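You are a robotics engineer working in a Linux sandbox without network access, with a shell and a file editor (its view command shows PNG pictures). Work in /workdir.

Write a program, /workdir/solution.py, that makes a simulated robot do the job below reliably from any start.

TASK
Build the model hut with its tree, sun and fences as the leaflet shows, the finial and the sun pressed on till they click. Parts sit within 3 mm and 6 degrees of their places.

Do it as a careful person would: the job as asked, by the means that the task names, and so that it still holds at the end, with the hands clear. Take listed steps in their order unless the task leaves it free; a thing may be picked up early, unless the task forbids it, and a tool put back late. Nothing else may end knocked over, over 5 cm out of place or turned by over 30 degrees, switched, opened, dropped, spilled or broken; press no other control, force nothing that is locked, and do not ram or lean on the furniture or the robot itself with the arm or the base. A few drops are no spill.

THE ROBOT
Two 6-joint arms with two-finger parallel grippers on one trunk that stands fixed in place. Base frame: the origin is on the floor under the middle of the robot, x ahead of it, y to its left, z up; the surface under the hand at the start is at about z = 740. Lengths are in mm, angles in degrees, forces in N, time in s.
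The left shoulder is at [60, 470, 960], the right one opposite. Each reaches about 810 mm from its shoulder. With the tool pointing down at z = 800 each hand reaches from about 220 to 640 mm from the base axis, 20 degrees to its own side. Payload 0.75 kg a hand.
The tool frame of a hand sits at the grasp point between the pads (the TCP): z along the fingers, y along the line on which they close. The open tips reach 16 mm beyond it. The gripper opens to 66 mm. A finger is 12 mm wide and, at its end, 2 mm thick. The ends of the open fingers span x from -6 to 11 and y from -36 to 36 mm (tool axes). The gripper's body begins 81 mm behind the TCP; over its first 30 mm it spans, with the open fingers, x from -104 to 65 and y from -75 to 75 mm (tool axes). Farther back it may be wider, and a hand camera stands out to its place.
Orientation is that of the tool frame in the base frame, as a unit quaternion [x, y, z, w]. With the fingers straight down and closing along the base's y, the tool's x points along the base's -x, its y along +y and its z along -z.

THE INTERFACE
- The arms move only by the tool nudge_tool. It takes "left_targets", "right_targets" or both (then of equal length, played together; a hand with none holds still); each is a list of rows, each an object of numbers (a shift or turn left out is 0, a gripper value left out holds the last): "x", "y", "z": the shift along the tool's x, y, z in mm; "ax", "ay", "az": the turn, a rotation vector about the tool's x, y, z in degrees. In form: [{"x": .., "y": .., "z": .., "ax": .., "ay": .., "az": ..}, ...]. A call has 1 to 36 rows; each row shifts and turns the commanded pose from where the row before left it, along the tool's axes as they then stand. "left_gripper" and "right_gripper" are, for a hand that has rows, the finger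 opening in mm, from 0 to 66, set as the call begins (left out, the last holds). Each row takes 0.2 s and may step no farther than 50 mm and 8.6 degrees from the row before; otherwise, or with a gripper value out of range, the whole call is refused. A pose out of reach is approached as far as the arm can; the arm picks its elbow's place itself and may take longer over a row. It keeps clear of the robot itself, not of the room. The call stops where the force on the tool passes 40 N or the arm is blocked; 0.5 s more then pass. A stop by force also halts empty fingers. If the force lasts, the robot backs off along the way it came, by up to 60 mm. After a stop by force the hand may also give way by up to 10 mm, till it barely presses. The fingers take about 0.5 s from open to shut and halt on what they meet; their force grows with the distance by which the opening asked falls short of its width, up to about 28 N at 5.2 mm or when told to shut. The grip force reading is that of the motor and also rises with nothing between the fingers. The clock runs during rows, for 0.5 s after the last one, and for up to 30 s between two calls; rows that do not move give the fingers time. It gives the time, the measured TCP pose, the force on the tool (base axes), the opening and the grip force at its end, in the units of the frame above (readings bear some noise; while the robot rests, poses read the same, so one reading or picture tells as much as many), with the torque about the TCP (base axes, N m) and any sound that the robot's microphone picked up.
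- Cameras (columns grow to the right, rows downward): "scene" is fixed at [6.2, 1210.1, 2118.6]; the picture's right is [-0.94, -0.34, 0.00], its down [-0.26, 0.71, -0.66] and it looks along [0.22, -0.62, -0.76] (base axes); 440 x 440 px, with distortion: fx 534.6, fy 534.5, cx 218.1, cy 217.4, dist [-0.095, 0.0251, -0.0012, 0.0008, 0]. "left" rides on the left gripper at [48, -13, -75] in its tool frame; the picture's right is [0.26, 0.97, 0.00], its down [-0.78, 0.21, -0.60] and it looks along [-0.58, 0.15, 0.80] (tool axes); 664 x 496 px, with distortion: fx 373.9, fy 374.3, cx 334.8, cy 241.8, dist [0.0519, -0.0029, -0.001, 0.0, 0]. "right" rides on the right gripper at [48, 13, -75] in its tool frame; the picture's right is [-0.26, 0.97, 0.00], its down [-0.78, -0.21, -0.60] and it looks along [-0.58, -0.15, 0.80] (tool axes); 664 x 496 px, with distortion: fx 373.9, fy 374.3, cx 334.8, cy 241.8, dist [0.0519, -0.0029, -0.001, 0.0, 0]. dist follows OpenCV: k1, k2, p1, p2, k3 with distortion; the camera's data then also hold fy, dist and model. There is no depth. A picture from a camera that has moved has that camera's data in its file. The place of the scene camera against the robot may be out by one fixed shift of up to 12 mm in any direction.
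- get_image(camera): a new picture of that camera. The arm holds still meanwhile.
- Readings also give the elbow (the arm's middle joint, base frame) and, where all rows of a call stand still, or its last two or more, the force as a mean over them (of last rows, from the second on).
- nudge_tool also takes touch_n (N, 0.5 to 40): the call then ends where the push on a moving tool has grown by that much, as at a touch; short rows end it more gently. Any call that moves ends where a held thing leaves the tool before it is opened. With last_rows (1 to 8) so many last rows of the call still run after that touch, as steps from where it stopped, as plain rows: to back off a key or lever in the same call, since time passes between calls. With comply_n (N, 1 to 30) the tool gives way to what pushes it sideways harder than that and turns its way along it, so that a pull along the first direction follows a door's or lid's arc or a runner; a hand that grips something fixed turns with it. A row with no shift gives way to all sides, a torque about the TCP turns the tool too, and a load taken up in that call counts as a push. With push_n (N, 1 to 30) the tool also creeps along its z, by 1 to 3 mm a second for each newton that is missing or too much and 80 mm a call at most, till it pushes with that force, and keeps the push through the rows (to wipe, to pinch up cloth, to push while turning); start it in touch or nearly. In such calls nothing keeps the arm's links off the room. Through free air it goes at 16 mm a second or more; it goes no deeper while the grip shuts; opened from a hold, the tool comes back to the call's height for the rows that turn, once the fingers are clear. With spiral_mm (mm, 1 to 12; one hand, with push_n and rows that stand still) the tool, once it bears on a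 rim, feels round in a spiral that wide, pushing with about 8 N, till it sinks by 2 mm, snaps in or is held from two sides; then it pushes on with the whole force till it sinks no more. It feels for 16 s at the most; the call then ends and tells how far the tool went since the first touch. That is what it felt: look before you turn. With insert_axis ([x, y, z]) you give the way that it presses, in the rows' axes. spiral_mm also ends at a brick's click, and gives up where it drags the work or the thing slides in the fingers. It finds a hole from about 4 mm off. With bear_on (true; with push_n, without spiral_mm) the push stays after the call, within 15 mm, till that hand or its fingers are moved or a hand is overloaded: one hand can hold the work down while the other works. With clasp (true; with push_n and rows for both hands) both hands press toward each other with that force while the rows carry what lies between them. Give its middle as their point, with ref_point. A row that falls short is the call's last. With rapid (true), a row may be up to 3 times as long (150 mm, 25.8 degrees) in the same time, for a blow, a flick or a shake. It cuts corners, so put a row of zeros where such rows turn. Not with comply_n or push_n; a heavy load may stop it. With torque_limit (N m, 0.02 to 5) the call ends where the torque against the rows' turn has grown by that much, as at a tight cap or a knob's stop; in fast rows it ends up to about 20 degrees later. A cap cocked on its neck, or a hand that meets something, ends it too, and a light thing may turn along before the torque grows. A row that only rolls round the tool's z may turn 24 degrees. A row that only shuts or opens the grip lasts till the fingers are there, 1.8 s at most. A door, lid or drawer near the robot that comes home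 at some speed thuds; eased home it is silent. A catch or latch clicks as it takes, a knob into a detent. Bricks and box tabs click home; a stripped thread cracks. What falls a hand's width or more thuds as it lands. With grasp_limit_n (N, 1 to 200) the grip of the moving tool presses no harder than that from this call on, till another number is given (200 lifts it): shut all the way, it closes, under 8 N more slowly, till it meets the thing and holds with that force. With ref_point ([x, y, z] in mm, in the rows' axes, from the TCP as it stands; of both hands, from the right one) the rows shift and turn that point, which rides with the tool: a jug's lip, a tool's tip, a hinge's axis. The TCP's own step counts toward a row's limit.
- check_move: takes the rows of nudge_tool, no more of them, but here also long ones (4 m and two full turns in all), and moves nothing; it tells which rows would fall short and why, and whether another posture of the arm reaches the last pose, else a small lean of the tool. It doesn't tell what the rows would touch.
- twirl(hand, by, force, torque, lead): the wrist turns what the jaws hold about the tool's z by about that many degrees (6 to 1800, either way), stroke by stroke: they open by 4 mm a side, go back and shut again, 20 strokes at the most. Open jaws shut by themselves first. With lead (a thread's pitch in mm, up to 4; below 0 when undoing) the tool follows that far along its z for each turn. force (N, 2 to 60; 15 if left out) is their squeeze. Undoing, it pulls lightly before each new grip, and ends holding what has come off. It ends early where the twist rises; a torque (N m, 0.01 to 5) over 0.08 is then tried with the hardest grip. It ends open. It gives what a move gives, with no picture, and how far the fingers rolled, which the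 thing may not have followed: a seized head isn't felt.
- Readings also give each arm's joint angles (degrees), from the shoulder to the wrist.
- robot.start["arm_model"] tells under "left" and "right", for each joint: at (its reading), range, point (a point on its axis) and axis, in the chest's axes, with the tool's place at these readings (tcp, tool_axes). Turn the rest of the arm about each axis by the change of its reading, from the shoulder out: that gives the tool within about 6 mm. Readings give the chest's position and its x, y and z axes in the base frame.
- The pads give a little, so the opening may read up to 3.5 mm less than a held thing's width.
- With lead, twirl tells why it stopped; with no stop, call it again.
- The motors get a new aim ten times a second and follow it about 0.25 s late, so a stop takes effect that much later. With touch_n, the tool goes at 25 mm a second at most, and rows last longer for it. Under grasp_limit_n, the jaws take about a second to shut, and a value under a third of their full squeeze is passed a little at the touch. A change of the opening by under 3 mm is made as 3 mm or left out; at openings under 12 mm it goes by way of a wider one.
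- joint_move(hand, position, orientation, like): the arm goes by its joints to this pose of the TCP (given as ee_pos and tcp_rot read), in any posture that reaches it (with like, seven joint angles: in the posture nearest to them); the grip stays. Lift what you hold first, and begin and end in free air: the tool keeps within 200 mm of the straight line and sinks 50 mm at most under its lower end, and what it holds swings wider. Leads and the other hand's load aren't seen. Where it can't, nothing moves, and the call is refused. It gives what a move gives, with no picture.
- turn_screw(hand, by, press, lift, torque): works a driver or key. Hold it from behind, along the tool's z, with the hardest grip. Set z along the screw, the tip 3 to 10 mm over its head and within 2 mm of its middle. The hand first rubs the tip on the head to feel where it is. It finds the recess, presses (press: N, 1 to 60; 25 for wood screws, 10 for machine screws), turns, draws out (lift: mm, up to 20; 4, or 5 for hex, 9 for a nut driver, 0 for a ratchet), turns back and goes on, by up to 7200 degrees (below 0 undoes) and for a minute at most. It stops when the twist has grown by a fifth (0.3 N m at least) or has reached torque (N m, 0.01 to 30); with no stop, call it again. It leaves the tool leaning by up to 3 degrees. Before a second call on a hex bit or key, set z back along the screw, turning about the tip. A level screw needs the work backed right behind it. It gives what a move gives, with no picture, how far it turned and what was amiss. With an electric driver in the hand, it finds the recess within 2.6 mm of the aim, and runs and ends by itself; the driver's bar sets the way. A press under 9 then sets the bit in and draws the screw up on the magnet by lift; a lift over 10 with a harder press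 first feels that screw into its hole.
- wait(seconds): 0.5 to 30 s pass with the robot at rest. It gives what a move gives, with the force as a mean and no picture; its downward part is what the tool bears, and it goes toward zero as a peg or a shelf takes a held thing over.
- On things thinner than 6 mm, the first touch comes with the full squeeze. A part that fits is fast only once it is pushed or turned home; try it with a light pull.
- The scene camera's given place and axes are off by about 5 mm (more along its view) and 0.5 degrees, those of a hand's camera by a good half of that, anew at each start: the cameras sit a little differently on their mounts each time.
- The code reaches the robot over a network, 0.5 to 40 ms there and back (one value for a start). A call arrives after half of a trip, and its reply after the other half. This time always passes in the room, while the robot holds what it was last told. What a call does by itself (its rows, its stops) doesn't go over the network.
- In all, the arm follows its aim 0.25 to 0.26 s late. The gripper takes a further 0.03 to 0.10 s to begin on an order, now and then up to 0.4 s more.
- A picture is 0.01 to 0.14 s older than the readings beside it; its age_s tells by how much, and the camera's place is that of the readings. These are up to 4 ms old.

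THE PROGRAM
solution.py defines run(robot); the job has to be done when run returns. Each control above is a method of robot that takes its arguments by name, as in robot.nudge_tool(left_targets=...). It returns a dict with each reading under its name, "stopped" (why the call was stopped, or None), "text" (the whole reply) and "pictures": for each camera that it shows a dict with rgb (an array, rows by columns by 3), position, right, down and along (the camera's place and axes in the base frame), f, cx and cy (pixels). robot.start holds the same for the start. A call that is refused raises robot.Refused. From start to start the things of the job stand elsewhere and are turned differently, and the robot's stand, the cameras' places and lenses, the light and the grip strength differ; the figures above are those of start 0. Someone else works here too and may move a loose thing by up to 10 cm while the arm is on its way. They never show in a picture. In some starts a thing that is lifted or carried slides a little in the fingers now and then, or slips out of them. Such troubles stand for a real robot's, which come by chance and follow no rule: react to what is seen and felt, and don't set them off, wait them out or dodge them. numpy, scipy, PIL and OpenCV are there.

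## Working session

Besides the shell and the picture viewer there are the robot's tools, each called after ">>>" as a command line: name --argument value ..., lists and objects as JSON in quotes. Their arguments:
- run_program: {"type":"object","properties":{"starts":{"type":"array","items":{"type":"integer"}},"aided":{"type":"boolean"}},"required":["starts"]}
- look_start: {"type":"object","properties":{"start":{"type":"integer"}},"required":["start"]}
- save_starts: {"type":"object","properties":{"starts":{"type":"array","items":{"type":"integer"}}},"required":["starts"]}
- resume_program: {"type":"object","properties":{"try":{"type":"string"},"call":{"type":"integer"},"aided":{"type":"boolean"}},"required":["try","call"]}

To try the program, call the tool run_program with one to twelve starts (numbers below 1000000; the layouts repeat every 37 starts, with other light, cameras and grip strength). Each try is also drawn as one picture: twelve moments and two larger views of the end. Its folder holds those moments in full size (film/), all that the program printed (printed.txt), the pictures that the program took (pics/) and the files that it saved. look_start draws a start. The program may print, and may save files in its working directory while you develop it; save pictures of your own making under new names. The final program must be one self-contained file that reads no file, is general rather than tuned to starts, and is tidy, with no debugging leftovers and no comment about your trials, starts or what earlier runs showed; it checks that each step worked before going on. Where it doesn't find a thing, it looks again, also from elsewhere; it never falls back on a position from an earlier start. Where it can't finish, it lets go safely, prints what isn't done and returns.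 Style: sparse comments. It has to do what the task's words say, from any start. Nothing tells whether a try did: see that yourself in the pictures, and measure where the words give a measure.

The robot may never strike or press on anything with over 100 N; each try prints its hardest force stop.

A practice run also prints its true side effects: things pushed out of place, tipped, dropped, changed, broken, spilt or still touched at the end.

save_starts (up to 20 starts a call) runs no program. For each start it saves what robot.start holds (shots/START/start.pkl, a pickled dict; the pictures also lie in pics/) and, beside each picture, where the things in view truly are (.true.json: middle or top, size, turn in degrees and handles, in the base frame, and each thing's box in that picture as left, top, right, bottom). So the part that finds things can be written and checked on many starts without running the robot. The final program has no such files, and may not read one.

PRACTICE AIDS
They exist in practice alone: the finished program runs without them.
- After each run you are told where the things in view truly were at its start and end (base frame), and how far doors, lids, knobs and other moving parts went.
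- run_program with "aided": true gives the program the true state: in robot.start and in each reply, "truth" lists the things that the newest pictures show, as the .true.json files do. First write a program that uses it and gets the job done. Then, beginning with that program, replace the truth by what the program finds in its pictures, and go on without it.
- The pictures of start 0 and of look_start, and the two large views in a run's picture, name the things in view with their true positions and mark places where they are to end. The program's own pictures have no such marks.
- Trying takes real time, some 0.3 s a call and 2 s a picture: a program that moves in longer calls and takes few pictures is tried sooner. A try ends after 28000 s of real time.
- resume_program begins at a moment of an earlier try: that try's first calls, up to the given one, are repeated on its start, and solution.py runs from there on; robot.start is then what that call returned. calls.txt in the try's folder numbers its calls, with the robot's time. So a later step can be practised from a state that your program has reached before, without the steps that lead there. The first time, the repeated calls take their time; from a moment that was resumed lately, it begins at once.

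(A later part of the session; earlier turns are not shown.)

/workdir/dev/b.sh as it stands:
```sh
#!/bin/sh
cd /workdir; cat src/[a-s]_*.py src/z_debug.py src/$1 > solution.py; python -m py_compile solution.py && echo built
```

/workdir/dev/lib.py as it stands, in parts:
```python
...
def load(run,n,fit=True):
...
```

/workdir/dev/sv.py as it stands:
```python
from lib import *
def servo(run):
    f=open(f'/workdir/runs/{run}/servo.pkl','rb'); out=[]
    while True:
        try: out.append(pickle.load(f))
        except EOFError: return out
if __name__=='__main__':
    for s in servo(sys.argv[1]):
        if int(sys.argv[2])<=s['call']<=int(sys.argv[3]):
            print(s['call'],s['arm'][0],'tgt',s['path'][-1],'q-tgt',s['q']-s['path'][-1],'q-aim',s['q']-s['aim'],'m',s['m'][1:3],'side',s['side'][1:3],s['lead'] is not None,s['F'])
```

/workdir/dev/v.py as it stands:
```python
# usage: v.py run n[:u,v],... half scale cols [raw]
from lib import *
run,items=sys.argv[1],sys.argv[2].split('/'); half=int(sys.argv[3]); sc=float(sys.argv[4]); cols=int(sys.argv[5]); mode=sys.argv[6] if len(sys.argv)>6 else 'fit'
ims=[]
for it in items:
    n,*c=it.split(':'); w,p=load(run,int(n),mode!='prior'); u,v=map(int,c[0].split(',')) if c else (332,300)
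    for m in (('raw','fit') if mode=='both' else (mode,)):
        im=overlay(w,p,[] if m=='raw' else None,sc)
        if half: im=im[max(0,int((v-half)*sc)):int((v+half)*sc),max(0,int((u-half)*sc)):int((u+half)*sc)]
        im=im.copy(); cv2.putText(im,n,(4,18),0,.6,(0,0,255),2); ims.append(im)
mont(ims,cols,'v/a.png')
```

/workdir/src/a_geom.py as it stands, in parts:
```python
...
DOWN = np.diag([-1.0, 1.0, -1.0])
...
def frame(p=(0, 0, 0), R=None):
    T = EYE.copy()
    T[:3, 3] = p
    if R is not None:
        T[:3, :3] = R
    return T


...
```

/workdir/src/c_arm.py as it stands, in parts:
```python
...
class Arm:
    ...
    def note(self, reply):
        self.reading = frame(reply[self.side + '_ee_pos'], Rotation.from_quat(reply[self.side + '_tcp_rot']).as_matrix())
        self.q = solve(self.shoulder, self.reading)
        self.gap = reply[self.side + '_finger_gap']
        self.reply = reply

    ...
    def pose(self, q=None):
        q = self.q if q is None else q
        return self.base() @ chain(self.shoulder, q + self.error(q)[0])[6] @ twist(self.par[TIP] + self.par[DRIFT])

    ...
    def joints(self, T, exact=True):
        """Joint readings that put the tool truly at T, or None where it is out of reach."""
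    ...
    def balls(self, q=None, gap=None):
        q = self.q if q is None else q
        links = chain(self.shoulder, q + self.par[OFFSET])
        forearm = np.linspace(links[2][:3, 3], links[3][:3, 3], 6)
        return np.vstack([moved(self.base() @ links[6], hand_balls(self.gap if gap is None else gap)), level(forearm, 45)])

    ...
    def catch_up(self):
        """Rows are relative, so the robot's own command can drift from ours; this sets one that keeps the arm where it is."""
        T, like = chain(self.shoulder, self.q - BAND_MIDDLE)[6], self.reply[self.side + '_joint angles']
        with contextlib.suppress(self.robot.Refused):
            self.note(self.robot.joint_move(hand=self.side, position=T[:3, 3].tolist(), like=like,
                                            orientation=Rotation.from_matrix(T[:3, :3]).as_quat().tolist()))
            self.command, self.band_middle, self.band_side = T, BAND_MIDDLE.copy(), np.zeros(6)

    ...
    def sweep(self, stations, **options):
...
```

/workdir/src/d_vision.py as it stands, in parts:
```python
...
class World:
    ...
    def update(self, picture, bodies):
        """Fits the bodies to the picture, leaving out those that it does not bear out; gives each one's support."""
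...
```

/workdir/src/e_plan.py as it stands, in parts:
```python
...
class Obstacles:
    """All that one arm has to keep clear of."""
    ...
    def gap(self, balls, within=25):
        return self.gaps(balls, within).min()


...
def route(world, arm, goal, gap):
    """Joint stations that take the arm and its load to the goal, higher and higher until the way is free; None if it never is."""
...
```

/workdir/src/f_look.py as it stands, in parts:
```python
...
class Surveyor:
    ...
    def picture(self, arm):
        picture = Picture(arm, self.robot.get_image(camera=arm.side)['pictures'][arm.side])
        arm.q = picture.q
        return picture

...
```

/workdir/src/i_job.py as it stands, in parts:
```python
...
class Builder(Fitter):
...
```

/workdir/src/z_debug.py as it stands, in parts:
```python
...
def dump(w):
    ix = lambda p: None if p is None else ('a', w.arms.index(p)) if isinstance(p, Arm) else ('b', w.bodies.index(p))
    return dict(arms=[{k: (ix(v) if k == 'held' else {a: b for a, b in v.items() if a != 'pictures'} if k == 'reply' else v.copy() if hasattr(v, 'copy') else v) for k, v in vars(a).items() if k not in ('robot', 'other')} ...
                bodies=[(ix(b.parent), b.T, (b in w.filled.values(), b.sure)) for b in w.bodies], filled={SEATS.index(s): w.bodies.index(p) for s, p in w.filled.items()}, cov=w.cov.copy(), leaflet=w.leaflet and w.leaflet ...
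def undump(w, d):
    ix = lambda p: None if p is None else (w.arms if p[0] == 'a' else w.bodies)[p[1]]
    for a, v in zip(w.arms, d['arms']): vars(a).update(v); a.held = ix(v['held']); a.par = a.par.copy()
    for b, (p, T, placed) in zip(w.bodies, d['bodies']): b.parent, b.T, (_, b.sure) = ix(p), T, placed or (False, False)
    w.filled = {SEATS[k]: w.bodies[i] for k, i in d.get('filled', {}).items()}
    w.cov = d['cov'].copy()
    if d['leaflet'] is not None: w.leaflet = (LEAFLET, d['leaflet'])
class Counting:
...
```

```bash
cd /workdir; for r in runs/043_*; do echo == $r; grep -E "TROUBLE|INSPECT|PUT|LOCK False|ENTER.*False|REPLY" $r/log.txt | cut -c1-220; done; echo; grep -n "TAKE large roof" runs/043_start92/log.txt; awk '$1>=380' runs/043_start92/log.txt | grep -v '   pic' | cut -c1-200 | head -120
```

```text
== runs/043_start77
 575  881 REPLY stopped in row 4 (left hand): the held thing left the tool; the commanded pose is now the measured one ["left joints allow a turn about the tool's z of: [180.0, -170.0]", 'stopped in row 4 (left hand): th
 616  939 REPLY stopped in row 4 (left hand): the force on the tool passed its limit at 40 N (the readings are from after the stop); the commanded pose is now the measured one ["left joints allow a turn about the tool's 
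 618  941 REPLY stopped in row 3 (left hand): the held thing left the tool; the commanded pose is now the measured one ["left joints allow a turn about the tool's z of: [180.0, -170.0]", 'stops so far: 1, the hardest at 
 801 1191 TROUBLE no room for the hand | entries < mate < fill pic 168
 842 1245 PUT AWAY small crown
1032 1548  ENTER fen False [ 1. -1.] [ 5 12] [ 0.99  2.04 10.68  0.52 -0.1  -0.21]
1119 1656 INSPECT pos:0.10 pos:0.11 pos:0.46 pos:0.20 pw:0.29 pw:0.23 dw:0.31 ww:0.19 lr:0.78 mr:0.78 sr:0.30 fin:0.51 pol:0.19 tru:0.13 lc:0.22 sc:0.22 sun:0.52 fen:0.19 fen:0.16
== runs/043_start86
 591  901 REPLY stopped in row 3 (left hand): the held thing left the tool; the commanded pose is now the measured one ["left joints allow a turn about the tool's z of: [170.0, -170.0]", 'stopped in row 3 (left hand): th
 837 1266  ENTER fen False [ 1. -1.] [ 5 12] [ 3.42  1.83  9.55  0.47 -0.62  0.02]
 893 1342 INSPECT pos:0.13 pos:0.20 pos:0.11 pos:0.11 pw:0.17 pw:0.27 dw:0.25 ww:0.21 lr:0.31 mr:0.62 sr:0.48 fin:0.52 pol:0.37 tru:0.12 lc:0.27 sc:0.24 sun:0.52 fen:0.12 fen:0.14
== runs/043_start87
 484  813 TROUBLE the finial is not where it was | close_on < take < fill pic 109
 585  986 REPLY stopped in row 3 (left hand): the held thing left the tool; the commanded pose is now the measured one ["left joints allow a turn about the tool's z of: [170.0, -170.0]", 'stopped in row 3 (left hand): th
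 948 1553 INSPECT pos:0.16 pos:0.31 pos:0.04 pos:0.14 pw:0.16 pw:0.20 dw:0.22 ww:0.21 lr:0.48 mr:0.49 sr:0.41 fin:0.57 pol:0.37 tru:0.17 lc:0.27 sc:0.23 sun:0.41 fen:0.16 fen:0.12
== runs/043_start88
  63  194 TROUBLE the lawn is not where it was | slide_lawn < bring_lawn pic 19
 121  270 TROUBLE the lawn did not follow the hand | slide_lawn < bring_lawn pic 34
 616  945 REPLY stopped in row 3 (left hand): the held thing left the tool; the commanded pose is now the measured one ["left joints allow a turn about the tool's z of: [170.0, -170.0]", 'stopped in row 3 (left hand): th
 690 1047 TROUBLE the large crown is not where it was | close_on < take < fill pic 154
 988 1484 INSPECT pos:0.18 pos:0.12 pos:0.14 pos:0.14 pw:0.13 pw:0.25 dw:0.41 ww:0.29 lr:0.59 mr:0.49 sr:0.40 fin:0.54 pol:0.32 tru:0.18 lc:0.30 sc:0.30 sun:0.63 fen:0.16 fen:0.17
== runs/043_start89
 202  423  ENTER pos False [-1. -1.] [7 7] [ 0.66  0.79 10.9  -0.3   0.12 -0.02]
 677 1175 TROUBLE the large crown is not where it was | close_on < take < fill pic 147
1075 1848 INSPECT pos:0.09 pos:0.13 pos:0.14 pos:0.18 pw:0.14 pw:0.32 dw:0.28 ww:0.37 lr:0.61 mr:0.49 sr:0.38 fin:0.48 pol:0.33 tru:0.11 lc:0.20 sc:0.16 sun:0.47 fen:0.15 fen:0.12
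== runs/043_start90
 123  276  ENTER pos False [1. 1.] [7 7] [-3.28  2.25 11.94  0.22  0.42 -0.43]
 571  856 REPLY stopped in row 3 (left hand): the held thing left the tool; the commanded pose is now the measured one ["left joints allow a turn about the tool's z of: [170.0, -170.0]", 'stopped in row 3 (left hand): th
 744 1105  ENTER sun False [0.71 0.71] [0 0] [-1.69  1.39 12.56 -2.18 -1.74 -0.01]
 760 1122  ENTER sun False [0.71 0.71] [0 0] [-1.27  1.21 12.21  0.13  0.34  0.  ]
 776 1138  ENTER sun False [0.71 0.71] [0 0] [ 0.65  3.48 11.16 -0.23 -0.02 -0.  ]
 792 1152  ENTER sun False [0.71 0.71] [0 0] [-1.15  0.26 12.77 -0.03  0.02 -0.  ]
 808 1168  ENTER sun False [0.71 0.71] [0 0] [-1.09 -0.18 12.23  0.35  0.32 -0.  ]
 824 1183  ENTER sun False [0.71 0.71] [0 0] [-2.61  1.98 12.24  0.14  0.32  0.  ]
 840 1199  ENTER sun False [0.71 0.71] [0 0] [-0.54  0.29 12.12  0.21  0.71  0.  ]
 855 1214  ENTER sun False [0.71 0.71] [0 0] [-0.41  2.76 12.03  0.13  0.64  0.  ]
 871 1230  ENTER sun False [0.71 0.71] [0 0] [-2.76 -0.05 12.21  0.38  0.62  0.  ]
 952 1344  ENTER fen False [-1. -1.] [ 5 12] [-2.49  2.63 10.71  0.05  1.3   0.27]
1052 1502 INSPECT pos:0.15 pos:0.08 pos:0.17 pos:0.23 pw:0.30 pw:0.22 dw:0.39 ww:0.17 lr:0.51 mr:0.58 sr:0.46 fin:0.35 pol:0.45 tru:0.19 lc:0.20 sc:0.27 sun:0.39 fen:0.13 fen:0.13
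== runs/043_start91
 863 1349  ENTER sun False [0.71 0.71] [0 0] [ 0.71  3.36 11.39 -1.58  2.72 -0.02]
1024 1585 INSPECT pos:0.17 pos:0.19 pos:0.20 pos:0.10 pw:0.25 pw:0.52 dw:0.24 ww:0.31 lr:0.74 mr:0.56 sr:0.41 fin:0.49 pol:0.41 tru:0.07 lc:0.18 sc:0.17 sun:0.40 fen:0.16 fen:0.13
== runs/043_start92
 433  665 TROUBLE the medium roof does not sit right | measure < straighten pic 98
 518  801  ENTER mr False [0.71 0.71] [0 0] [-1.59  1.81 21.01  1.94  5.17  0.13]
 534  833  ENTER mr False [0.71 0.71] [0 0] [-1.77  2.02 22.61  2.73  1.89  0.01]
 550  865  ENTER mr False [0.71 0.71] [0 0] [-1.72  1.99 22.56  3.4   1.78 -0.01]
 566  896  ENTER mr False [0.71 0.71] [0 0] [-1.39  1.55 22.62  3.35  1.96  0.  ]
 582  926  ENTER mr False [0.71 0.71] [0 0] [-1.29  2.01 22.47  2.94  1.92  0.01]
 598  954  ENTER mr False [0.71 0.71] [0 0] [-2.1   1.57 22.16  3.21  2.11  0.01]
 598  954 TROUBLE no room for the hand | entries < mate < fill pic 141
 619  986 TROUBLE the lawn is not in sight | locate < survey pic 147
 637 1012 TROUBLE the lawn is not in sight | locate < survey pic 153
 655 1037 TROUBLE the lawn is not in sight | locate < survey pic 159
 673 1065 TROUBLE the lawn is not in sight | locate < survey pic 165
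 681 1077 REPLY stopped in row 17 (left hand): the held thing left the tool; the commanded pose is now the measured one ["left joints allow a turn about the tool's z of: [120.0, -220.0]", 'heard: thud', 'stopped in row 1
 681 1077 TROUBLE the medium roof slipped out of the fingers | checked < reaches < overview < survey pic 167

301: 365  581 TAKE large roof right cost 2.9 lean 40 [ 0.   0.  34.5] 37 53 53 from [ 525.7 -187.4  758. ] yaw -7 tilt 0.0 to [437. 130. 836.] pic 85
 382  601  sight 0.90 hold [-23.67  -0.07 -32.04] rel [ 3.18  1.49 20.18  0.47 -0.52 -0.  ] seat [ 0.   -0.17  0.12] pic 88
 383  602     at [ 1.44  1.02  7.8   0.41 -0.14  0.  ] err [ 1.44  1.02 -4.  ] F [0.1, -1.1, 2.0]
 384  603     at [ 0.75  0.45  7.72  0.04 -0.38 -0.  ] err [ 0.75  0.45 -4.08] F [-11.0, -16.0, -2.5]
 385  604     at [-0.23 -0.05  9.13 -0.04 -0.13 -0.  ] err [-0.23 -0.05  0.33] F [-6.5, -10.9, -4.5]
 386  604     at [-0.3  -0.33  8.96  0.03  0.    0.  ] err [-0.3  -0.33  0.16] F [9.9, 12.8, -2.0]
 387  605     at [-0.21 -0.35  9.07  0.03  0.01  0.  ] err [-0.21 -0.35  0.27] F [5.2, 7.9, -3.2]
 388  605     at [-0.21 -0.35  9.27  0.03  0.01  0.  ] err [-0.21 -0.35  0.47] F [5.0, 8.3, -2.9]
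 389  606     at [ 0.82  0.8   5.27  0.21 -0.21 -0.  ] err [ 0.82  0.8  -3.53] F [10.4, 17.1, -2.4]
 390  607     at [ 0.54  0.86  0.89  0.1   0.13 -0.  ] err [ 0.54  0.86 -1.91] F [0.9, 3.0, 2.6]
 390  607  ENTER lr True [0.71 0.71] [0 0] [ 0.54  0.86  0.89  0.1   0.13 -0.  ]
 394  612 GAUGE large roof 0.83 [ 0.75  0.84  0.43  0.13 -0.09  0.  ] misfit 0.36 pic 90
 394  612    CHECKPOINT seat9 call 394
 394  612 TAKE medium roof right cost 3.8 lean 50 [ 0.  0. 35.] 23 39 39 from [ 372.1 -161.2  758. ] yaw -7 tilt 0.0 to [437. 130. 857.] pic 91
 403  621  closed 23.1 32.5 [ 0.24  0.01 -0.06  0.06 -0.09 -0.17]
 405  624  held 23.1 [-0.76  0.06  0.4   0.22  0.25 -0.13]
 411  637  sight 0.84 hold [-31.43  -0.5  -35.3 ] rel [-1.14 -0.97 25.01 -0.19  1.74 -0.01] seat [0.94 0.84 0.5 ] pic 94
 412  638     at [ 0.3   0.05 18.43  0.17  0.18 -0.  ] err [ 0.3   0.05 -2.57] F [-5.8, -9.5, -0.8]
 413  638     at [ 0.08  0.5  21.09 -0.05 -0.27 -0.  ] err [0.08 0.5  0.09] F [-3.4, -6.5, -2.8]
 414  639     at [ 0.77  0.35 15.74  0.08 -0.47 -0.  ] err [ 0.77  0.35 -2.26] F [2.3, 3.5, 2.5]
 415  640     at [ 0.09  0.59 14.9  -0.03 -0.12 -0.  ] err [ 0.09  0.59 -3.1 ] F [2.3, 2.0, -5.0]
 416  641     at [-0.5   0.37 20.31  0.07 -0.1   0.  ] err [-0.5   0.37  2.31] F [4.2, 4.9, -2.9]
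 417  641     at [-0.51  0.31 17.31 -0.01  0.04 -0.  ] err [-0.51  0.31 -0.69] F [8.2, 15.5, -1.2]
 418  642     at [ 0.62 -0.52 17.21  0.04  0.05 -0.  ] err [ 0.62 -0.52 -0.79] F [3.8, 6.2, -3.5]
 419  643     at [-0.25 -0.73 13.06 -0.06  0.29 -0.  ] err [-0.25 -0.73  1.06] F [2.1, 2.6, 2.1]
 420  645     at [0.32 0.07 7.61 0.18 0.06 0.  ] err [ 0.32  0.07 -0.45] F [2.3, 3.9, 2.1]
 421  646     at [-0.06 -0.52  0.53 -0.    0.18 -0.  ] err [-0.06 -0.52  2.03] F [0.8, 2.0, 3.1]
 421  646  ENTER mr True [0.71 0.71] [0 0] [-0.06 -0.52  0.53 -0.    0.18 -0.  ]
 425  651 GAUGE medium roof 0.89 [-0.03  0.31  0.14 -0.15  0.05  0.  ] misfit 0.67 pic 96
 433  665 TROUBLE the medium roof does not sit right | measure < straighten pic 98
 433  665    CHECKPOINT trouble1 call 433
 433  665 SURVEY 2 pic 99
 479  735 EXAMINE medium roof True [436. 128. 876.] [460.  135.4 863.9] yaw 0 tilt 5.6 pic 112
 490  754 EXAMINE small crown True [ 548. -416.  766.] [ 550.7 -415.6  766.8] yaw -74 tilt 179.7 pic 115
 490  754    CHECKPOINT seat9 call 490
 490  755 TAKE medium roof left cost 1.7 lean 0 [ 0.  0. 35.] 23 39 39 from [460.  135.5 863.9] yaw 0 tilt 5.6 to [437. 129. 857.] pic 116
 499  766  closed 23.1 32.8 [ 0.22  0.01 -0.08  0.03 -0.18 -0.16]
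 501  770  held 23.1 [ 0.07  0.06 -0.01 -0.28 -0.15 -0.09]
 507  783  sight 0.83 hold [ -2.46   0.25 -41.91] rel [ 2.88 -0.41 35.18 -0.23 -0.36  0.  ] seat [1.17 1.15 0.49] pic 119
 508  786     at [-1.42  0.38 23.24 -0.13  0.09 -0.  ] err [-1.42  0.38  2.24] F [2.5, -2.5, 9.3]
 509  787     at [-0.4  -0.2  23.1   0.12  0.03 -0.  ] err [-0.4 -0.2  2.1] F [10.6, -7.2, 2.8]
 510  788     at [ 0.17  0.41 21.34  0.43  0.38  0.  ] err [0.17 0.41 3.34] F [3.7, -3.0, 16.0]
 511  789     at [ 0.21  0.6  21.44  0.42  0.38  0.  ] err [0.21 0.6  3.44] F [-10.5, 7.1, 4.3]
 512  790     at [ 0.14  0.72 21.44  0.42  0.38  0.  ] err [0.14 0.72 3.44] F [-6.8, 5.9, 7.3]
 513  791     at [-0.41  1.35 21.65  0.37 -0.03 -0.  ] err [-0.41  1.35  3.65] F [-10.1, 8.1, 8.2]
 514  792     at [ 0.27  1.24 20.86  0.03  0.26  0.  ] err [0.27 1.24 2.86] F [1.5, -2.8, 19.3]
 515  794     at [ 1.05  2.33 19.74  0.62  0.07 -0.  ] err [1.05 2.33 7.74] F [-0.2, -1.9, 24.3]
 516  796     at [ 0.49  2.12 19.8   0.44  0.21 -0.  ] err [0.49 2.12 5.05] F [-0.5, -3.2, 20.7]
 518  801  sight 0.81 hold [ -0.87   2.03 -40.84] rel [-1.59  1.81 21.01  1.94  5.17  0.13] seat [1.17 1.15 0.49] pic 121
 518  801  ENTER mr False [0.71 0.71] [0 0] [-1.59  1.81 21.01  1.94  5.17  0.13]
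 523  814  sight 0.87 hold [ -0.74   1.79 -40.82] rel [-0.21 -0.55 35.44  0.2  -0.54  0.  ] seat [1.17 1.15 0.49] pic 123
 524  817     at [-2.04 -0.25 23.74 -0.02  0.27  0.  ] err [-2.04 -0.25  2.74] F [6.4, -3.3, 14.1]
 525  818     at [-2.02 -0.15 23.64 -0.02  0.27  0.  ] err [-2.02 -0.15  2.64] F [-1.5, 3.0, 8.4]
 526  819     at [-1.81 -0.26 23.04  0.05  0.36  0.  ] err [-1.81 -0.26  5.04] F [6.0, -3.4, 18.2]
 527  820     at [-1.22  0.07 22.63  0.29  0.46  0.  ] err [-1.22  0.07  4.63] F [-1.1, 1.7, 16.3]
 528  821     at [-1.24  0.32 22.64  0.37  0.55  0.  ] err [-1.24  0.32  4.64] F [3.5, -0.8, 17.7]
 529  822     at [-0.    0.44 22.8   0.32  0.29  0.  ] err [-0.    0.44  4.8 ] F [-9.0, 8.0, 11.8]
 530  823     at [-1.01  0.81 22.91  0.39  0.38  0.  ] err [-1.01  0.81  4.91] F [-2.5, 3.2, 16.4]
 531  824     at [-1.79  1.7  22.49  0.69  0.58  0.  ] err [-1.79  1.7  10.49] F [4.7, -2.0, 29.5]
 532  826     at [-0.98  1.53 22.58  0.55  0.4   0.  ] err [-0.98  1.53  5.09] F [2.8, -2.5, 22.4]
 534  833  sight 0.82 hold [  0.68   2.   -40.73] rel [-1.77  2.02 22.61  2.73  1.89  0.01] seat [1.17 1.15 0.49] pic 125
 534  833  ENTER mr False [0.71 0.71] [0 0] [-1.77  2.02 22.61  2.73  1.89  0.01]
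 539  847  sight 0.91 hold [  0.85   1.76 -40.84] rel [ 0.16 -0.79 34.69  0.12 -0.57  0.  ] seat [1.17 1.15 0.49] pic 127
 540  850     at [-2.37  0.17 23.32 -0.2   0.29 -0.  ] err [-2.37 -0.33  2.32] F [5.2, -3.3, 10.2]
 541  851     at [-0.83 -0.09 23.4  -0.03  0.31  0.  ] err [-0.83 -0.58  2.4 ] F [11.2, -7.1, 2.3]
 542  852     at [-0.95 -0.05 22.82  0.18  0.57  0.  ] err [-0.95 -0.55  4.82] F [-2.2, 2.7, 12.2]
 543  853     at [-1.06  0.58 23.13  0.44  0.36  0.  ] err [-1.06  0.09  5.13] F [-10.7, 9.2, 5.9]
 544  854     at [-1.42  0.77 23.13  0.44  0.36  0.  ] err [-1.42  0.28  5.13] F [-2.0, 4.1, 11.3]
 545  854     at [-1.21  0.83 23.03  0.44  0.36  0.  ] err [-1.21  0.33  5.03] F [2.5, 0.2, 17.1]
 546  855     at [-1.09  0.9  22.74  0.45  0.34  0.  ] err [-1.09  0.41  4.74] F [3.2, -0.6, 20.8]
 547  857     at [-1.37  1.57 22.37  0.44  0.5   0.  ] err [-1.37  1.07 10.37] F [1.7, -0.2, 27.4]
 548  859     at [-0.83  1.57 22.44  0.46  0.33  0.  ] err [-0.83  1.57  5.07] F [1.0, 0.7, 21.7]
 550  865  sight 0.81 hold [  2.41   1.7  -40.66] rel [-1.72  1.99 22.56  3.4   1.78 -0.01] seat [1.17 1.15 0.49] pic 129
 550  865  ENTER mr False [0.71 0.71] [0 0] [-1.72  1.99 22.56  3.4   1.78 -0.01]
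 555  877  sight 0.87 hold [  2.49   1.33 -40.76] rel [-0.4  -1.14 34.77  0.37 -0.63 -0.  ] seat [1.17 1.15 0.49] pic 131
 556  880     at [-2.15 -0.2  22.91  0.06  0.15  0.  ] err [-1.74  0.24  1.91] F [7.3, -4.8, 11.8]
 557  881     at [-1.03 -0.57 23.1   0.06  0.18  0.  ] err [-0.62 -0.12  2.1 ] F [8.2, -6.2, 3.3]
 558  882     at [-1.03 -0.57 22.7   0.06  0.18  0.  ] err [-0.62 -0.13  4.7 ] F [6.8, -3.6, 15.0]
 559  883     at [-1.38 -0.11 22.51  0.2   0.35  0.  ] err [-0.98  0.34  4.51] F [7.2, -3.5, 19.0]
 560  883     at [-1.38 -0.11 22.41  0.2   0.35  0.  ] err [-0.98  0.34  4.41] F [5.8, -4.1, 17.8]
 561  884     at [-1.36 -0.01 22.31  0.2   0.35  0.  ] err [-0.95  0.44  4.31] F [7.5, -3.6, 20.0]
 562  885     at [-1.5   0.09 22.22  0.35  0.53  0.  ] err [-1.09  0.54  4.22] F [6.2, -3.8, 21.8]
 563  887     at [-1.44  0.42 22.01  0.6   0.62  0.  ] err [-1.03  0.86 10.01] F [2.2, -0.9, 26.1]
 564  889     at [-0.74  0.4  21.92  0.3   0.42  0.  ] err [-0.74  0.4   4.91] F [-0.6, 3.0, 18.9]
 566  896  sight 0.76 hold [  4.14   1.39 -40.3 ] rel [-1.39  1.55 22.62  3.35  1.96  0.  ] seat [1.17 1.15 0.49] pic 133
 566  896  ENTER mr False [0.71 0.71] [0 0] [-1.39  1.55 22.62  3.35  1.96  0.  ]
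 571  908  sight 0.84 hold [  4.23   1.03 -40.3 ] rel [-0.42  0.03 34.41  0.21 -0.85  0.  ] seat [1.17 1.15 0.49] pic 135
 572  910     at [-0.23 -1.09 23.77  0.11  0.17  0.  ] err [-0.93 -1.15  2.77] F [15.1, -11.8, 3.4]
 573  911     at [-0.57 -0.12 23.53  0.1   0.48  0.  ] err [-1.26 -0.19  2.53] F [-6.6, 7.9, 3.3]
 574  913     at [-0.49 -0.31 22.53  0.23  0.71  0.  ] err [-1.19 -0.37  4.53] F [9.0, -6.7, 18.6]
 575  914     at [-0.52 -0.24 22.71  0.32  0.61  0.  ] err [-1.22 -0.3   4.71] F [-7.2, 7.2, 7.8]
 576  915     at [-0.8   0.06 22.59  0.1   0.33  0.  ] err [-1.49 -0.    4.59] F [-11.0, 10.4, 8.3]
 577  916     at [-0.7   0.23 22.37  0.26  0.34  0.  ] err [-1.39  0.17  4.37] F [-8.6, 7.8, 13.8]
 578  917     at [-0.48  0.28 22.27  0.26  0.34  0.  ] err [-1.18  0.22  4.27] F [8.2, -6.0, 22.9]
 579  918     at [-0.47  0.78 22.26  0.65  0.64  0.  ] err [-1.17  0.72 10.26] F [7.7, -3.9, 29.1]
 580  920     at [-0.66  1.12 22.37  0.41  0.52  0.  ] err [-0.66  1.12  5.12] F [7.8, -5.8, 24.6]
 582  926  sight 0.81 hold [  5.64   1.16 -39.96] rel [-1.29  2.01 22.47  2.94  1.92  0.01] seat [1.16 1.15 0.49] pic 137
 582  926  ENTER mr False [0.71 0.71] [0 0] [-1.29  2.01 22.47  2.94  1.92  0.01]
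 587  937  sight 0.86 hold [  5.67   0.83 -40.03] rel [ 0.03  0.17 35.03  0.28 -0.89  0.  ] seat [1.16 1.15 0.49] pic 139
 588  939     at [-1.24 -0.55 23.91 -0.17  0.23 -0.  ] err [-0.62 -1.03  2.91] F [10.6, -7.6, 2.4]
 589  940     at [-1.17 -0.24 23.01 -0.09  0.34  0.  ] err [-0.55 -0.72  2.01] F [8.9, -6.5, 17.1]
 590  942     at [-1.53  0.07 22.79  0.21  0.53  0.  ] err [-0.91 -0.41  4.79] F [7.6, -5.0, 20.4]
 591  943     at [-2.07  0.31 22.78  0.2   0.54  0.  ] err [-1.45 -0.17  4.78] F [-11.9, 12.4, 7.0]
 592  943     at [-2.16  0.34 22.69  0.21  0.53  0.  ] err [-1.54 -0.14  4.69] F [3.0, -1.2, 16.6]
 593  944     at [-2.09  0.48 22.36  0.3   0.45  0.  ] err [-1.47  0.01  4.36] F [8.0, -5.2, 23.0]
 594  945     at [-1.98  0.47 22.36  0.37  0.54  0.  ] err [-1.36 -0.    4.36] F [-2.2, 3.3, 17.5]
 595  947     at [-2.1   0.82 22.26  0.37  0.54  0.  ] err [-1.48  0.35 10.26] F [7.1, -3.1, 24.7]
 596  948     at [-1.2   0.64 22.44  0.39  0.36  0.  ] err [-1.2   0.64  5.17] F [9.6, -6.2, 20.1]
 598  953  sight 0.84 hold [  7.32   0.95 -39.7 ] rel [-2.1   1.57 22.16  3.21  2.11  0.01] seat [1.16 1.15 0.49] pic 141
 598  954  ENTER mr False [0.71 0.71] [0 0] [-2.1   1.57 22.16  3.21  2.11  0.01]
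 598  954 TROUBLE no room for the hand | entries < mate < fill pic 141
 598  954    CHECKPOINT trouble2 call 598
 599  958 SURVEY 3 pic 142
 619  986 TROUBLE the lawn is not in sight | locate < survey pic 147
 619  986    CHECKPOINT trouble3 call 619
 619  986 SURVEY 4 pic 148
 637 1012 TROUBLE the lawn is not in sight | locate < survey pic 153
 637 1012    CHECKPOINT trouble4 call 637
 637 1012 SURVEY 5 pic 154
 655 1037 TROUBLE the lawn is not in sight | locate < survey pic 159
 655 1037    CHECKPOINT trouble5 call 655
```

View /workdir/runs/043_start92/film.png

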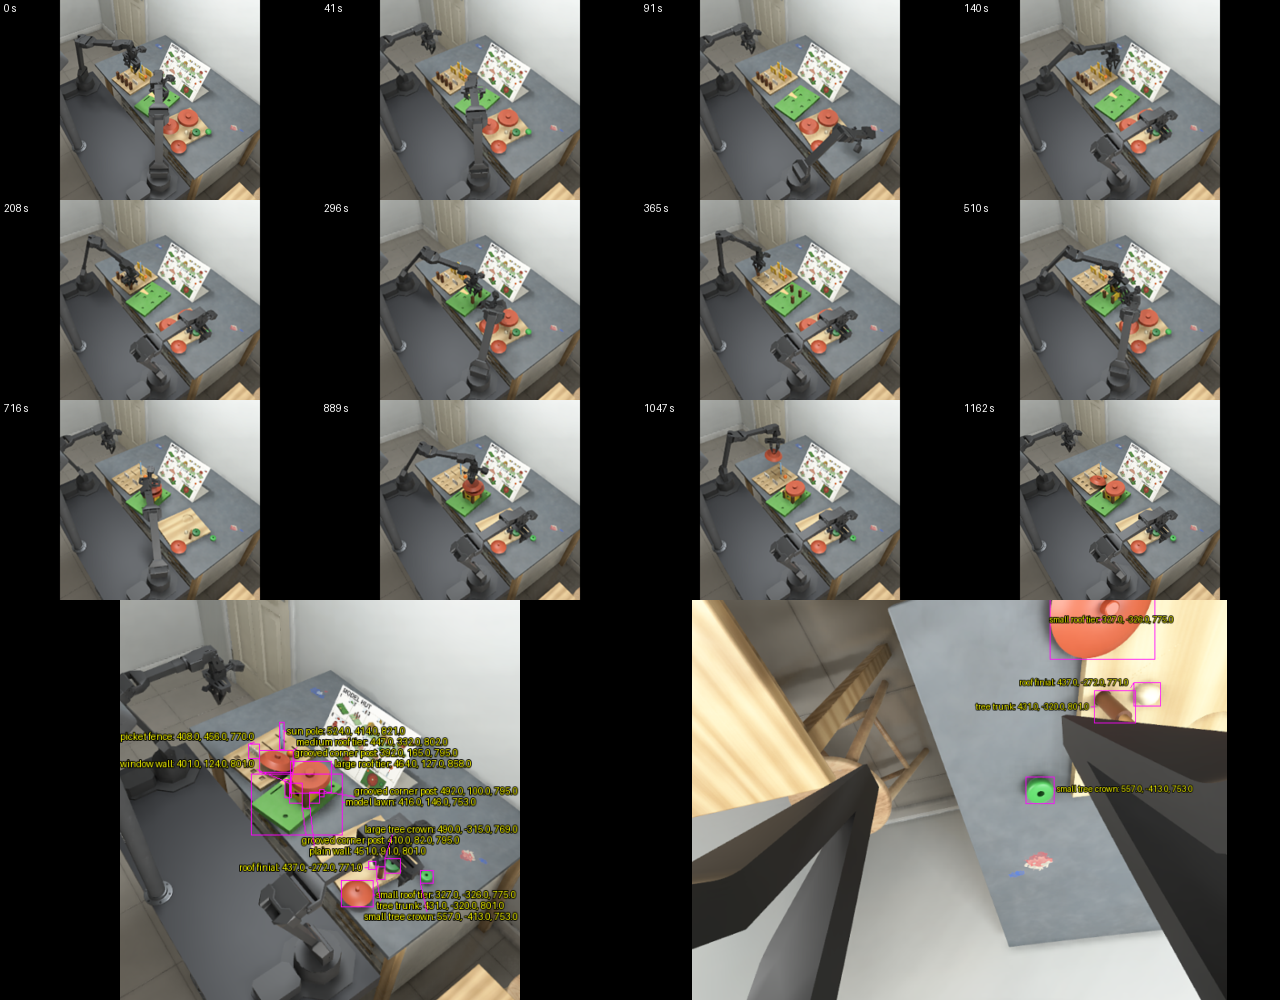

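```bash
cd /workdir; awk '$1>=420 && $1<=480' runs/043_start92/log.txt | cut -c1-200 | head -70; python dev/sv.py 043_start92 420 440; sed -n 420,440p runs/043_start92/calls.txt | cut -c1-250; python dev/v.py 043_start92 95/96/97/98/99/100 400 0.6 3 prior
```

```text
 420  645     at [0.32 0.07 7.61 0.18 0.06 0.  ] err [ 0.32  0.07 -0.45] F [2.3, 3.9, 2.1]
 421  646     at [-0.06 -0.52  0.53 -0.    0.18 -0.  ] err [-0.06 -0.52  2.03] F [0.8, 2.0, 3.1]
 421  646  ENTER mr True [0.71 0.71] [0 0] [-0.06 -0.52  0.53 -0.    0.18 -0.  ]
 425  650    pic 95 l law:98 tra:97 mr:88 pos:99 pos:98 dw:97 lr:87
 425  651    pic 96 r tra:100 mr:89
 425  651 GAUGE medium roof 0.89 [-0.03  0.31  0.14 -0.15  0.05  0.  ] misfit 0.67 pic 96
 430  656    pic 97 l law:87 tra:100 tra:98
 433  660    pic 98 l law:96 tra:81
 433  661    pic 97 l law:88 tra:100 tra:98 mr:13 pos:100 lr:3
 433  662    pic 98 l law:96 tra:80 mr:18 pos:97 pw:100 ww:100 lr:13
 433  663    pic 97 l law:87 tra:100 tra:98 mr:17 lr:5
 433  663    pic 98 l law:96 tra:80 mr:27 pos:97 pw:100 ww:100 lr:11
 433  664    pic 97 l law:88 tra:100 tra:98 mr:17 pos:100 lr:4
 433  665    pic 98 l law:96 tra:81 mr:39 pos:97 pw:100 ww:100 lr:13
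 433  665 TROUBLE the medium roof does not sit right | measure < straighten pic 98
 433  665    CHECKPOINT trouble1 call 433
 433  665 SURVEY 2 pic 99
 451  682    pic 99 l law:90
 451  682    pic 100 l law:95
 451  682    pic 101 l law:91
 451  682    pic 100 l law:95
 451  682    pic 101 l law:91
 451  682    pic 99 l law:90
 451  682    pic 100 l tra:100
 451  683    pic 101 l tra:100
 451  683    pic 102 l tra:100
 451  683    pic 103 l tra:100
 451  683    pic 104 l tra:100
 451  683    pic 100 l tra:100
 451  683    pic 101 l tra:100
 451  683    pic 102 l tra:100
 451  684    pic 103 l tra:100
 451  684    pic 104 l tra:100
 468  700    pic 105 r law:99
 468  700    pic 106 r law:99
 468  700    pic 107 r law:94
 468  701    pic 106 r law:99
 468  701    pic 105 r law:98
 468  701    pic 107 r law:93
 468  701    pic 106 r tra:100
 468  701    pic 107 r tra:85
 468  702    pic 108 r tra:65
 468  702    pic 109 r tra:100
 468  702    pic 106 r tra:100
 468  702    pic 109 r tra:100
 468  702    pic 107 r tra:85
 468  702    pic 108 r tra:66
 473  718    pic 110 l law:82 tra:99 tra:100
 476  721    pic 111 l law:89 tra:100 tra:98
 479  725    pic 112 l law:99 tra:100 tra:98
 479  735 EXAMINE medium roof True [436. 128. 876.] [460.  135.4 863.9] yaw 0 tilt 5.6 pic 112
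420 r tgt [ 60.78  50.11  51.56 -21.86  33.79  33.24] q-tgt [ 0.03 -0.01  0.08 -0.05 -0.02 -0.16] q-aim [ 0.2   0.7   0.07  0.07  0.52 -0.07] m [1.83 0.38] side [1. 1.] True [2.3, 3.9, 2.1]
421 r tgt [ 60.78  50.71  52.29 -22.71  32.58  34.26] q-tgt [ 0.03 -0.13 -0.07  0.04  0.02 -0.25] q-aim [ 0.19  0.58 -0.08  0.16  0.56 -0.15] m [1.83 0.38] side [1. 1.] True [0.8, 2.0, 3.1]
423 r tgt [ 60.79  49.53  51.04 -21.75  34.59  32.73] q-tgt [-0.04  0.28  0.23  0.11 -0.34 -0.12] q-aim [ 0.12  3.24  1.   -0.03 -0.18  0.27] m [1.83 0.38] side [-1. -1.] False [0.5, 0.6, -4.8]
427 r tgt [ -1.03 -21.26 111.53   2.68  89.44  -1.54] q-tgt [-0.01 -0.93 -0.17 -0.02  0.3  -0.18] q-aim [ 0.14  1.39 -0.18 -0.15  0.11 -0.03] m [1.2  0.38] side [-1.  1.] False [7.9, 0.1, 2.7]
429 l tgt [-24.83  14.1   87.7  -26.43  83.72  23.14] q-tgt [ 0.08 -0.12  0.2   0.13 -0.27  0.21] q-aim [ 0.23  2.21  0.97 -0.   -0.46  0.36] m [1.2  0.38] side [-1. -1.] False [1.1, 0.0, -4.3]
432 l tgt [ -61.88   40.25   51.4    20.49   87.99 -125.28] q-tgt [ 0.03  0.44 -0.32 -0.4   0.05  0.26] q-aim [ 0.18  0.52  0.45 -0.53 -0.14  0.41] m [1.2  0.38] side [ 1. -1.] False [-6.2, 12.6, -2.4]
435 l tgt [-37.25   5.81  83.31  -4.24  93.12  34.32] q-tgt [-0.05 -0.38  0.29  0.05 -0.08 -0.09] q-aim [-0.2   1.94  0.28  0.18 -0.27 -0.24] m [1.2  0.38] side [-1.  1.] False [8.0, -6.7, 3.2]
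438 l tgt [-57.13  25.54  69.84  -2.05  76.67 -56.62] q-tgt [-0.04 -0.03  0.14  0.16  0.15 -0.01] q-aim [0.11 0.05 0.91 0.03 0.34 0.14] m [1.2  0.38] side [ 1. -1.] False [-5.4, 8.3, -2.4]
420 731.4 s nudge_tool
421 733.1 s nudge_tool
422 735.5 s nudge_tool
423 737.0 s nudge_tool
424 737.0 s get_image
425 737.1 s get_image
426 738.4 s joint_move
427 743.1 s nudge_tool
428 744.0 s joint_move
429 746.4 s nudge_tool
430 746.4 s get_image
431 747.6 s joint_move
432 752.7 s nudge_tool
433 752.7 s get_image
434 757.5 s joint_move
435 763.0 s nudge_tool
436 763.0 s get_image
437 763.8 s joint_move
438 767.5 s nudge_tool
439 767.5 s get_image
440 768.3 s joint_move
```

View /workdir/v/a.png

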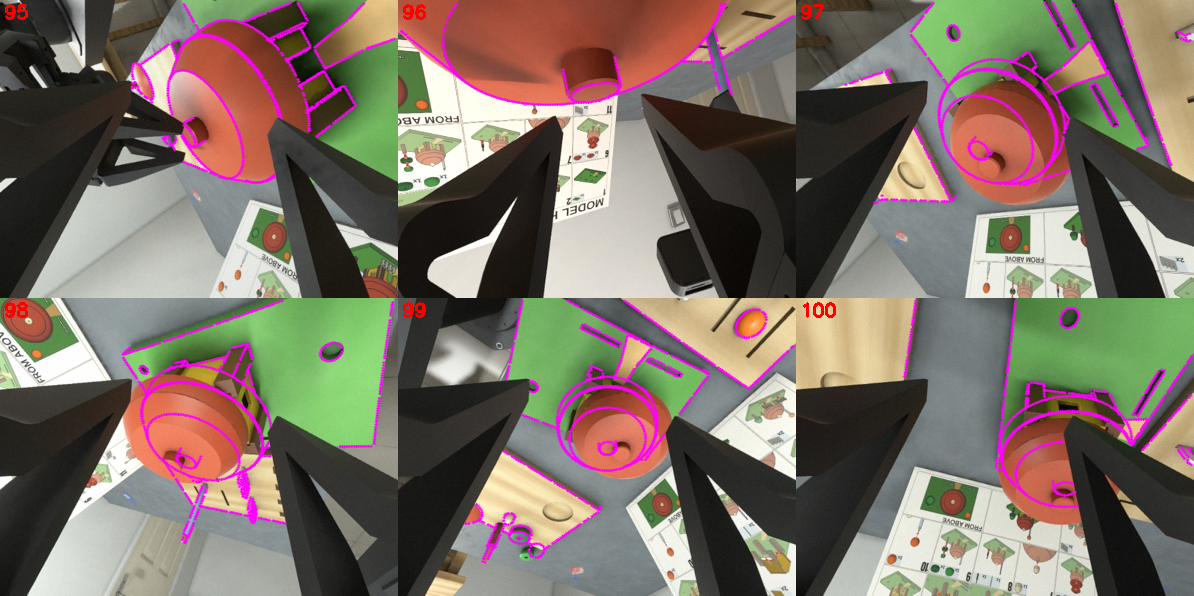

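```bash
cd /workdir; cat dev/sv.py dev/gp2.py dev/lib.py; python dev/gp2.py 043_start92 2>&1 | tail -30; ls runs/043_start92
```

```text
from lib import *
def servo(run):
    f=open(f'/workdir/runs/{run}/servo.pkl','rb'); out=[]
    while True:
        try: out.append(pickle.load(f))
        except EOFError: return out
if __name__=='__main__':
    for s in servo(sys.argv[1]):
        if int(sys.argv[2])<=s['call']<=int(sys.argv[3]):
            print(s['call'],s['arm'][0],'tgt',s['path'][-1],'q-tgt',s['q']-s['path'][-1],'q-aim',s['q']-s['aim'],'m',s['m'][1:3],'side',s['side'][1:3],s['lead'] is not None,s['F'])
# smallest planned gap in free-air sweeps, against the world as known at the next picture
from lib import *
import re
for run in sys.argv[1:]:
    calls=[l.split() for l in open(f'/workdir/runs/{run}/calls.txt')]
    f=open(f'/workdir/runs/{run}/servo.pkl','rb'); D=[]
    while True:
        try: D.append(pickle.load(f))
        except EOFError: break
    piccall=[int(re.match(r'\D*(\d+)',' '.join(c))[1]) for c in calls if 'get_image' in ' '.join(c)]
    out=[]; cache={}
    for d in D:
        if d['lead'] is not None or len(d['path'])<6 or norm(d['path'][-1]-d['q0'])<25: continue
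        n=next((k+1 for k,c in enumerate(piccall) if c>d['call']),None)
        if not n: continue
        w,p=load(run,n,False); arm=w.arms[d['arm']=='right']
        if len(w.known())<5: continue
        ob=Obstacles(w,arm,[a.held for a in w.arms],alone=True)
        g=np.array([ob.gap(arm.balls(q,min(arm.gap,66)),40) for q in [d['q0'],*d['path']]])
        if g[1:-1].min()<min(12,g[0]-2,g[-1]-2) or g[-1]<3: out.append('%d%s %s'%(d['call'],d['arm'][0],g.round().astype(int).tolist()))
    print(run,*out,sep='\n   ')
import sys,pickle,glob,time,os; sys.path.insert(0,'/workdir/dev')
from mont import mont
for f in sorted(glob.glob('/workdir/src/[a-s]_*.py')): exec(compile(open(f).read(),f,'exec'))
np.set_printoptions(precision=2,suppress=True,linewidth=200)
class Fake:
    def __init__(s,start): s.start=start
def overlay(w,pic,bodies=None,scale=1,crop=None):
    im=cv2.resize(pic.rgb[:,:,::-1],None,fx=scale,fy=scale,interpolation=cv2.INTER_CUBIC)
    for b in (w.known() if bodies is None else bodies):
        for u,v in (w.marks(pic,b,w.screens(pic,w.known())).uv+.5)*scale-.5: cv2.circle(im,(int(round(u*4)),int(round(v*4))),3,(255,0,255),-1,cv2.LINE_AA,2)
    return im if crop is None else im[crop[1]*scale:crop[3]*scale,crop[0]*scale:crop[2]*scale]
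def names(sup): return ' '.join('%s:%.2f'%(b.kind.name,v) for b,v in sup.items())
def pose_str(T): return '%s yaw %.1f tilt %.1f'%(T[:3,3].round(1),heading(T[:3,0]),angle(T[:3,2],UP))
_z=open('/workdir/src/z_debug.py').read()
exec(_z[_z.index('def dump'):_z.index('class Counting')])
def load(run,n,fit=True):
    d=pickle.load(open(f'/workdir/runs/{run}/dbg/{n:03d}.pkl','rb'))
    if d['data']['rgb'].ndim<3: d['data']['rgb']=cv2.imdecode(d['data']['rgb'],1)
    st={**d['state']['arms'][0]['reply'],'pictures':{'left':d['data'],'right':d['data']}}
    w=World(Fake(st)); undump(w,d['state']); w.cov=w.cov.astype(float); arm=w.arms[d['side']=='right']; p=Picture(arm,d['data'])
    f=f'/workdir/runs/{run}/dbg/{n:03d}.fit'
    if fit and os.path.exists(f):
        F=pickle.load(open(f,'rb'))
        for b,T in zip(w.bodies,F): b.parent,b.T=None,T
        p.pose=lambda: F[-2]
    return w,p
043_start92
calls.txt
dbg
film
film.png
log.txt
pics
printed.txt
servo.pkl
solution.py
```

```bash
cd /workdir/dev; cat > /tmp/a.py <<'EOF'
from sv import *
S=servo('043_start92')
w,p=load('043_start92',97,False)
for k,s in enumerate(S):
    if s['call'] in (423,427,429):
        arm=w.arms[s['arm']=='right']
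        ob=Obstacles(w,arm,[],alone=True)
        print(s['call'],s['arm'],'q0',s['q0'])
        for q in [s['q0'],*s['path']]:
            print('  ',q,arm.pose(q)[:3,3],'gap %.1f'%ob.gap(arm.balls(q,39 if s['arm']=='right' else 66),60))
        print('  end',s['q'],arm.pose(s['q'])[:3,3])
EOF
PYTHONPATH=. python /tmp/a.py; python - <<'EOF'
import json,glob
print(sorted(glob.glob('/workdir/runs/043_start92/film/*')))
EOF
```

```text
['/workdir/runs/043_start92/film/00_0s.png', '/workdir/runs/043_start92/film/01_41s.png', '/workdir/runs/043_start92/film/02_91s.png', '/workdir/runs/043_start92/film/03_140s.png', '/workdir/runs/043_start92/film/04_208s.png', '/workdir/runs/043_start92/film/05_296s.png', '/workdir/runs/043_start92/film/06_365s.png', '/workdir/runs/043_start92/film/07_510s.png', '/workdir/runs/043_start92/film/08_716s.png', '/workdir/runs/043_start92/film/09_889s.png', '/workdir/runs/043_start92/film/10_1047s.png', '/workdir/runs/043_start92/film/11_1162s.png']Traceback (most recent call last):
  File "/tmp/a.py", line 1, in <module>
    from sv import *
  File "/workdir/dev/sv.py", line 1, in <module>
    from lib import *
  File "/workdir/dev/lib.py", line 2, in <module>
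    from mont import mont
  File "/workdir/dev/mont.py", line 1, in <module>
    import sys,pickle,numpy as np,cv2
ModuleNotFoundError: No module named 'cv2'
```

```bash
cd /workdir/dev; cp /tmp/a.py a_tmp.py; python a_tmp.py
```

```text
423 right q0 [ 60.81  50.51  52.36 -23.22  32.52  34.51]
   [ 60.81  50.51  52.36 -23.22  32.52  34.51] [433.44 125.62 904.83] gap 7.7
   [ 60.8   50.45  52.28 -23.13  32.64  34.4 ] [433.45 125.62 905.83] gap 7.7
   [ 60.8   50.32  52.13 -22.94  32.89  34.18] [433.46 125.6  907.83] gap 7.7
   [ 60.8   50.07  51.83 -22.58  33.39  33.74] [433.49 125.57 911.83] gap 8.8
   [ 60.79  49.53  51.04 -21.75  34.59  32.73] [433.55 125.5  921.24] gap 15.4
  end [ 60.74  49.81  51.27 -21.64  34.26  32.61] [433.4  125.36 916.68]
427 right q0 [ 60.72  49.78  51.4  -21.71  34.    32.71]
   [ 60.72  49.78  51.4  -21.71  34.    32.71] [433.58 125.48 916.57] gap 12.1
   [ 59.09  47.9   52.99 -21.07  35.47  31.8 ] [446.87 107.47 923.79] gap 14.3
   [ 55.82  44.15  56.17 -19.78  38.4   29.99] [470.41  70.01 937.8 ] gap 42.0
   [ 52.55  40.39  59.36 -18.49  41.33  28.18] [489.8   30.99 951.22] gap 60.0
   [ 49.29  36.63  62.54 -17.19  44.27  26.36] [504.93  -9.1  964.01] gap 60.0
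   [ 46.02  32.87  65.72 -15.9   47.2   24.55] [515.8  -49.81 976.13] gap 60.0
   [ 42.75  29.11  68.9  -14.61  50.13  22.74] [522.4  -90.67 987.54] gap 60.0
   [ 39.48  25.35  72.08 -13.32  53.07  20.93] [ 524.83 -131.22  998.2 ] gap 60.0
   [ 36.22  21.59  75.26 -12.03  56.    19.12] [ 523.2  -171.03 1008.08] gap 60.0
   [ 32.95  17.83  78.44 -10.74  58.93  17.31] [ 517.68 -209.69 1017.16] gap 60.0
   [29.68 14.08 81.63 -9.45 61.87 15.49] [ 508.49 -246.81 1025.4 ] gap 60.0
   [26.42 10.32 84.81 -8.16 64.8  13.68] [ 495.88 -282.03 1032.8 ] gap 60.0
   [23.15  6.56 87.99 -6.87 67.74 11.87] [ 480.13 -315.04 1039.33] gap 60.0
   [19.88  2.8  91.17 -5.58 70.67 10.06] [ 461.56 -345.55 1044.98] gap 60.0
   [16.61 -0.96 94.35 -4.29 73.6   8.25] [ 440.51 -373.33 1049.75] gap 60.0
   [13.35 -4.72 97.53 -3.   76.54  6.44] [ 417.35 -398.19 1053.61] gap 60.0
   [ 10.08  -8.48 100.72  -1.71  79.47   4.62] [ 392.45 -419.96 1056.58] gap 60.0
   [  6.81 -12.24 103.9   -0.42  82.4    2.81] [ 366.2  -438.56 1058.65] gap 60.0
   [  3.54 -15.99 107.08   0.87  85.34   1.  ] [ 338.99 -453.93 1059.83] gap 60.0
   [  0.28 -19.75 110.26   2.17  88.27  -0.81] [ 311.19 -466.05 1060.13] gap 60.0
   [ -1.03 -21.26 111.53   2.68  89.44  -1.54] [ 300. -470. 1060.] gap 60.0
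  end [ -1.04 -22.19 111.36   2.66  89.75  -1.72] [ 297.86 -470.09 1064.87]
429 left q0 [-10.41  26.61  93.78 -56.09  82.24  62.86]
   [-10.41  26.61  93.78 -56.09  82.24  62.86] [423.32 228.01 928.87] gap 35.5
   [-11.45  25.7   93.34 -53.94  82.35  59.98] [419.38 225.98 932.24] gap 38.2
   [-13.54  23.89  92.46 -49.64  82.56  54.22] [412.24 222.62 939.29] gap 45.1
   [-15.63  22.07  91.58 -45.34  82.78  48.46] [406.06 220.07 946.89] gap 53.5
   [-17.72  20.26  90.7  -41.04  82.99  42.71] [400.86 218.21 955.16] gap 60.0
   [-19.81  18.45  89.81 -36.75  83.21  36.95] [396.57 216.89 964.24] gap 60.0
   [-21.9   16.64  88.93 -32.45  83.42  31.19] [393.13 216.02 974.22] gap 60.0
   [-23.99  14.83  88.05 -28.15  83.64  25.44] [390.45 215.48 985.2 ] gap 60.0
   [-24.83  14.1   87.7  -26.43  83.72  23.14] [389.57 215.34 989.9 ] gap 60.0
  end [-24.75  13.98  87.9  -26.31  83.45  23.34] [390.12 216.22 989.54]
```

```bash
cd /workdir; cat > src/t_res.py <<'EOF'
def run(robot):
    d = pickle.load(open('/workdir/runs/043_start92/dbg/096.pkl', 'rb'))['state']; d['cov'] = d['cov'].astype(float); d['job'] = dict(rounds=1, slides_left=0); d['locked'] = []
    pickle.dump(d, open('/workdir/runs/043_start92/dbg/425.state', 'wb')) if False else None
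    c = Counting(robot); c.start = pickle.load(open('/workdir/shots/0/start.pkl', 'rb')); h = Builder(c); c.start = robot.start
    COUNT[1] = 425; undump(h.world, d); vars(h).update(d['job'])
    for a in h.arms: a.note(robot.start)
    L, R = h.arms
    print(R.q, R.pose()[:3, 3])
    h.picture(L)
    R.catch_up(); print(R.q, R.pose()[:3, 3], R.reply['text'])
    h.picture(L)
    q = R.joints(frame((300, -470, 1060), DOWN))
    R.sweep(route(h.world, R, q, R.gap), rest=1); print(R.reply['text'])
    h.picture(L)
EOF
dev/b.sh t_res.py
```

```text
built
```

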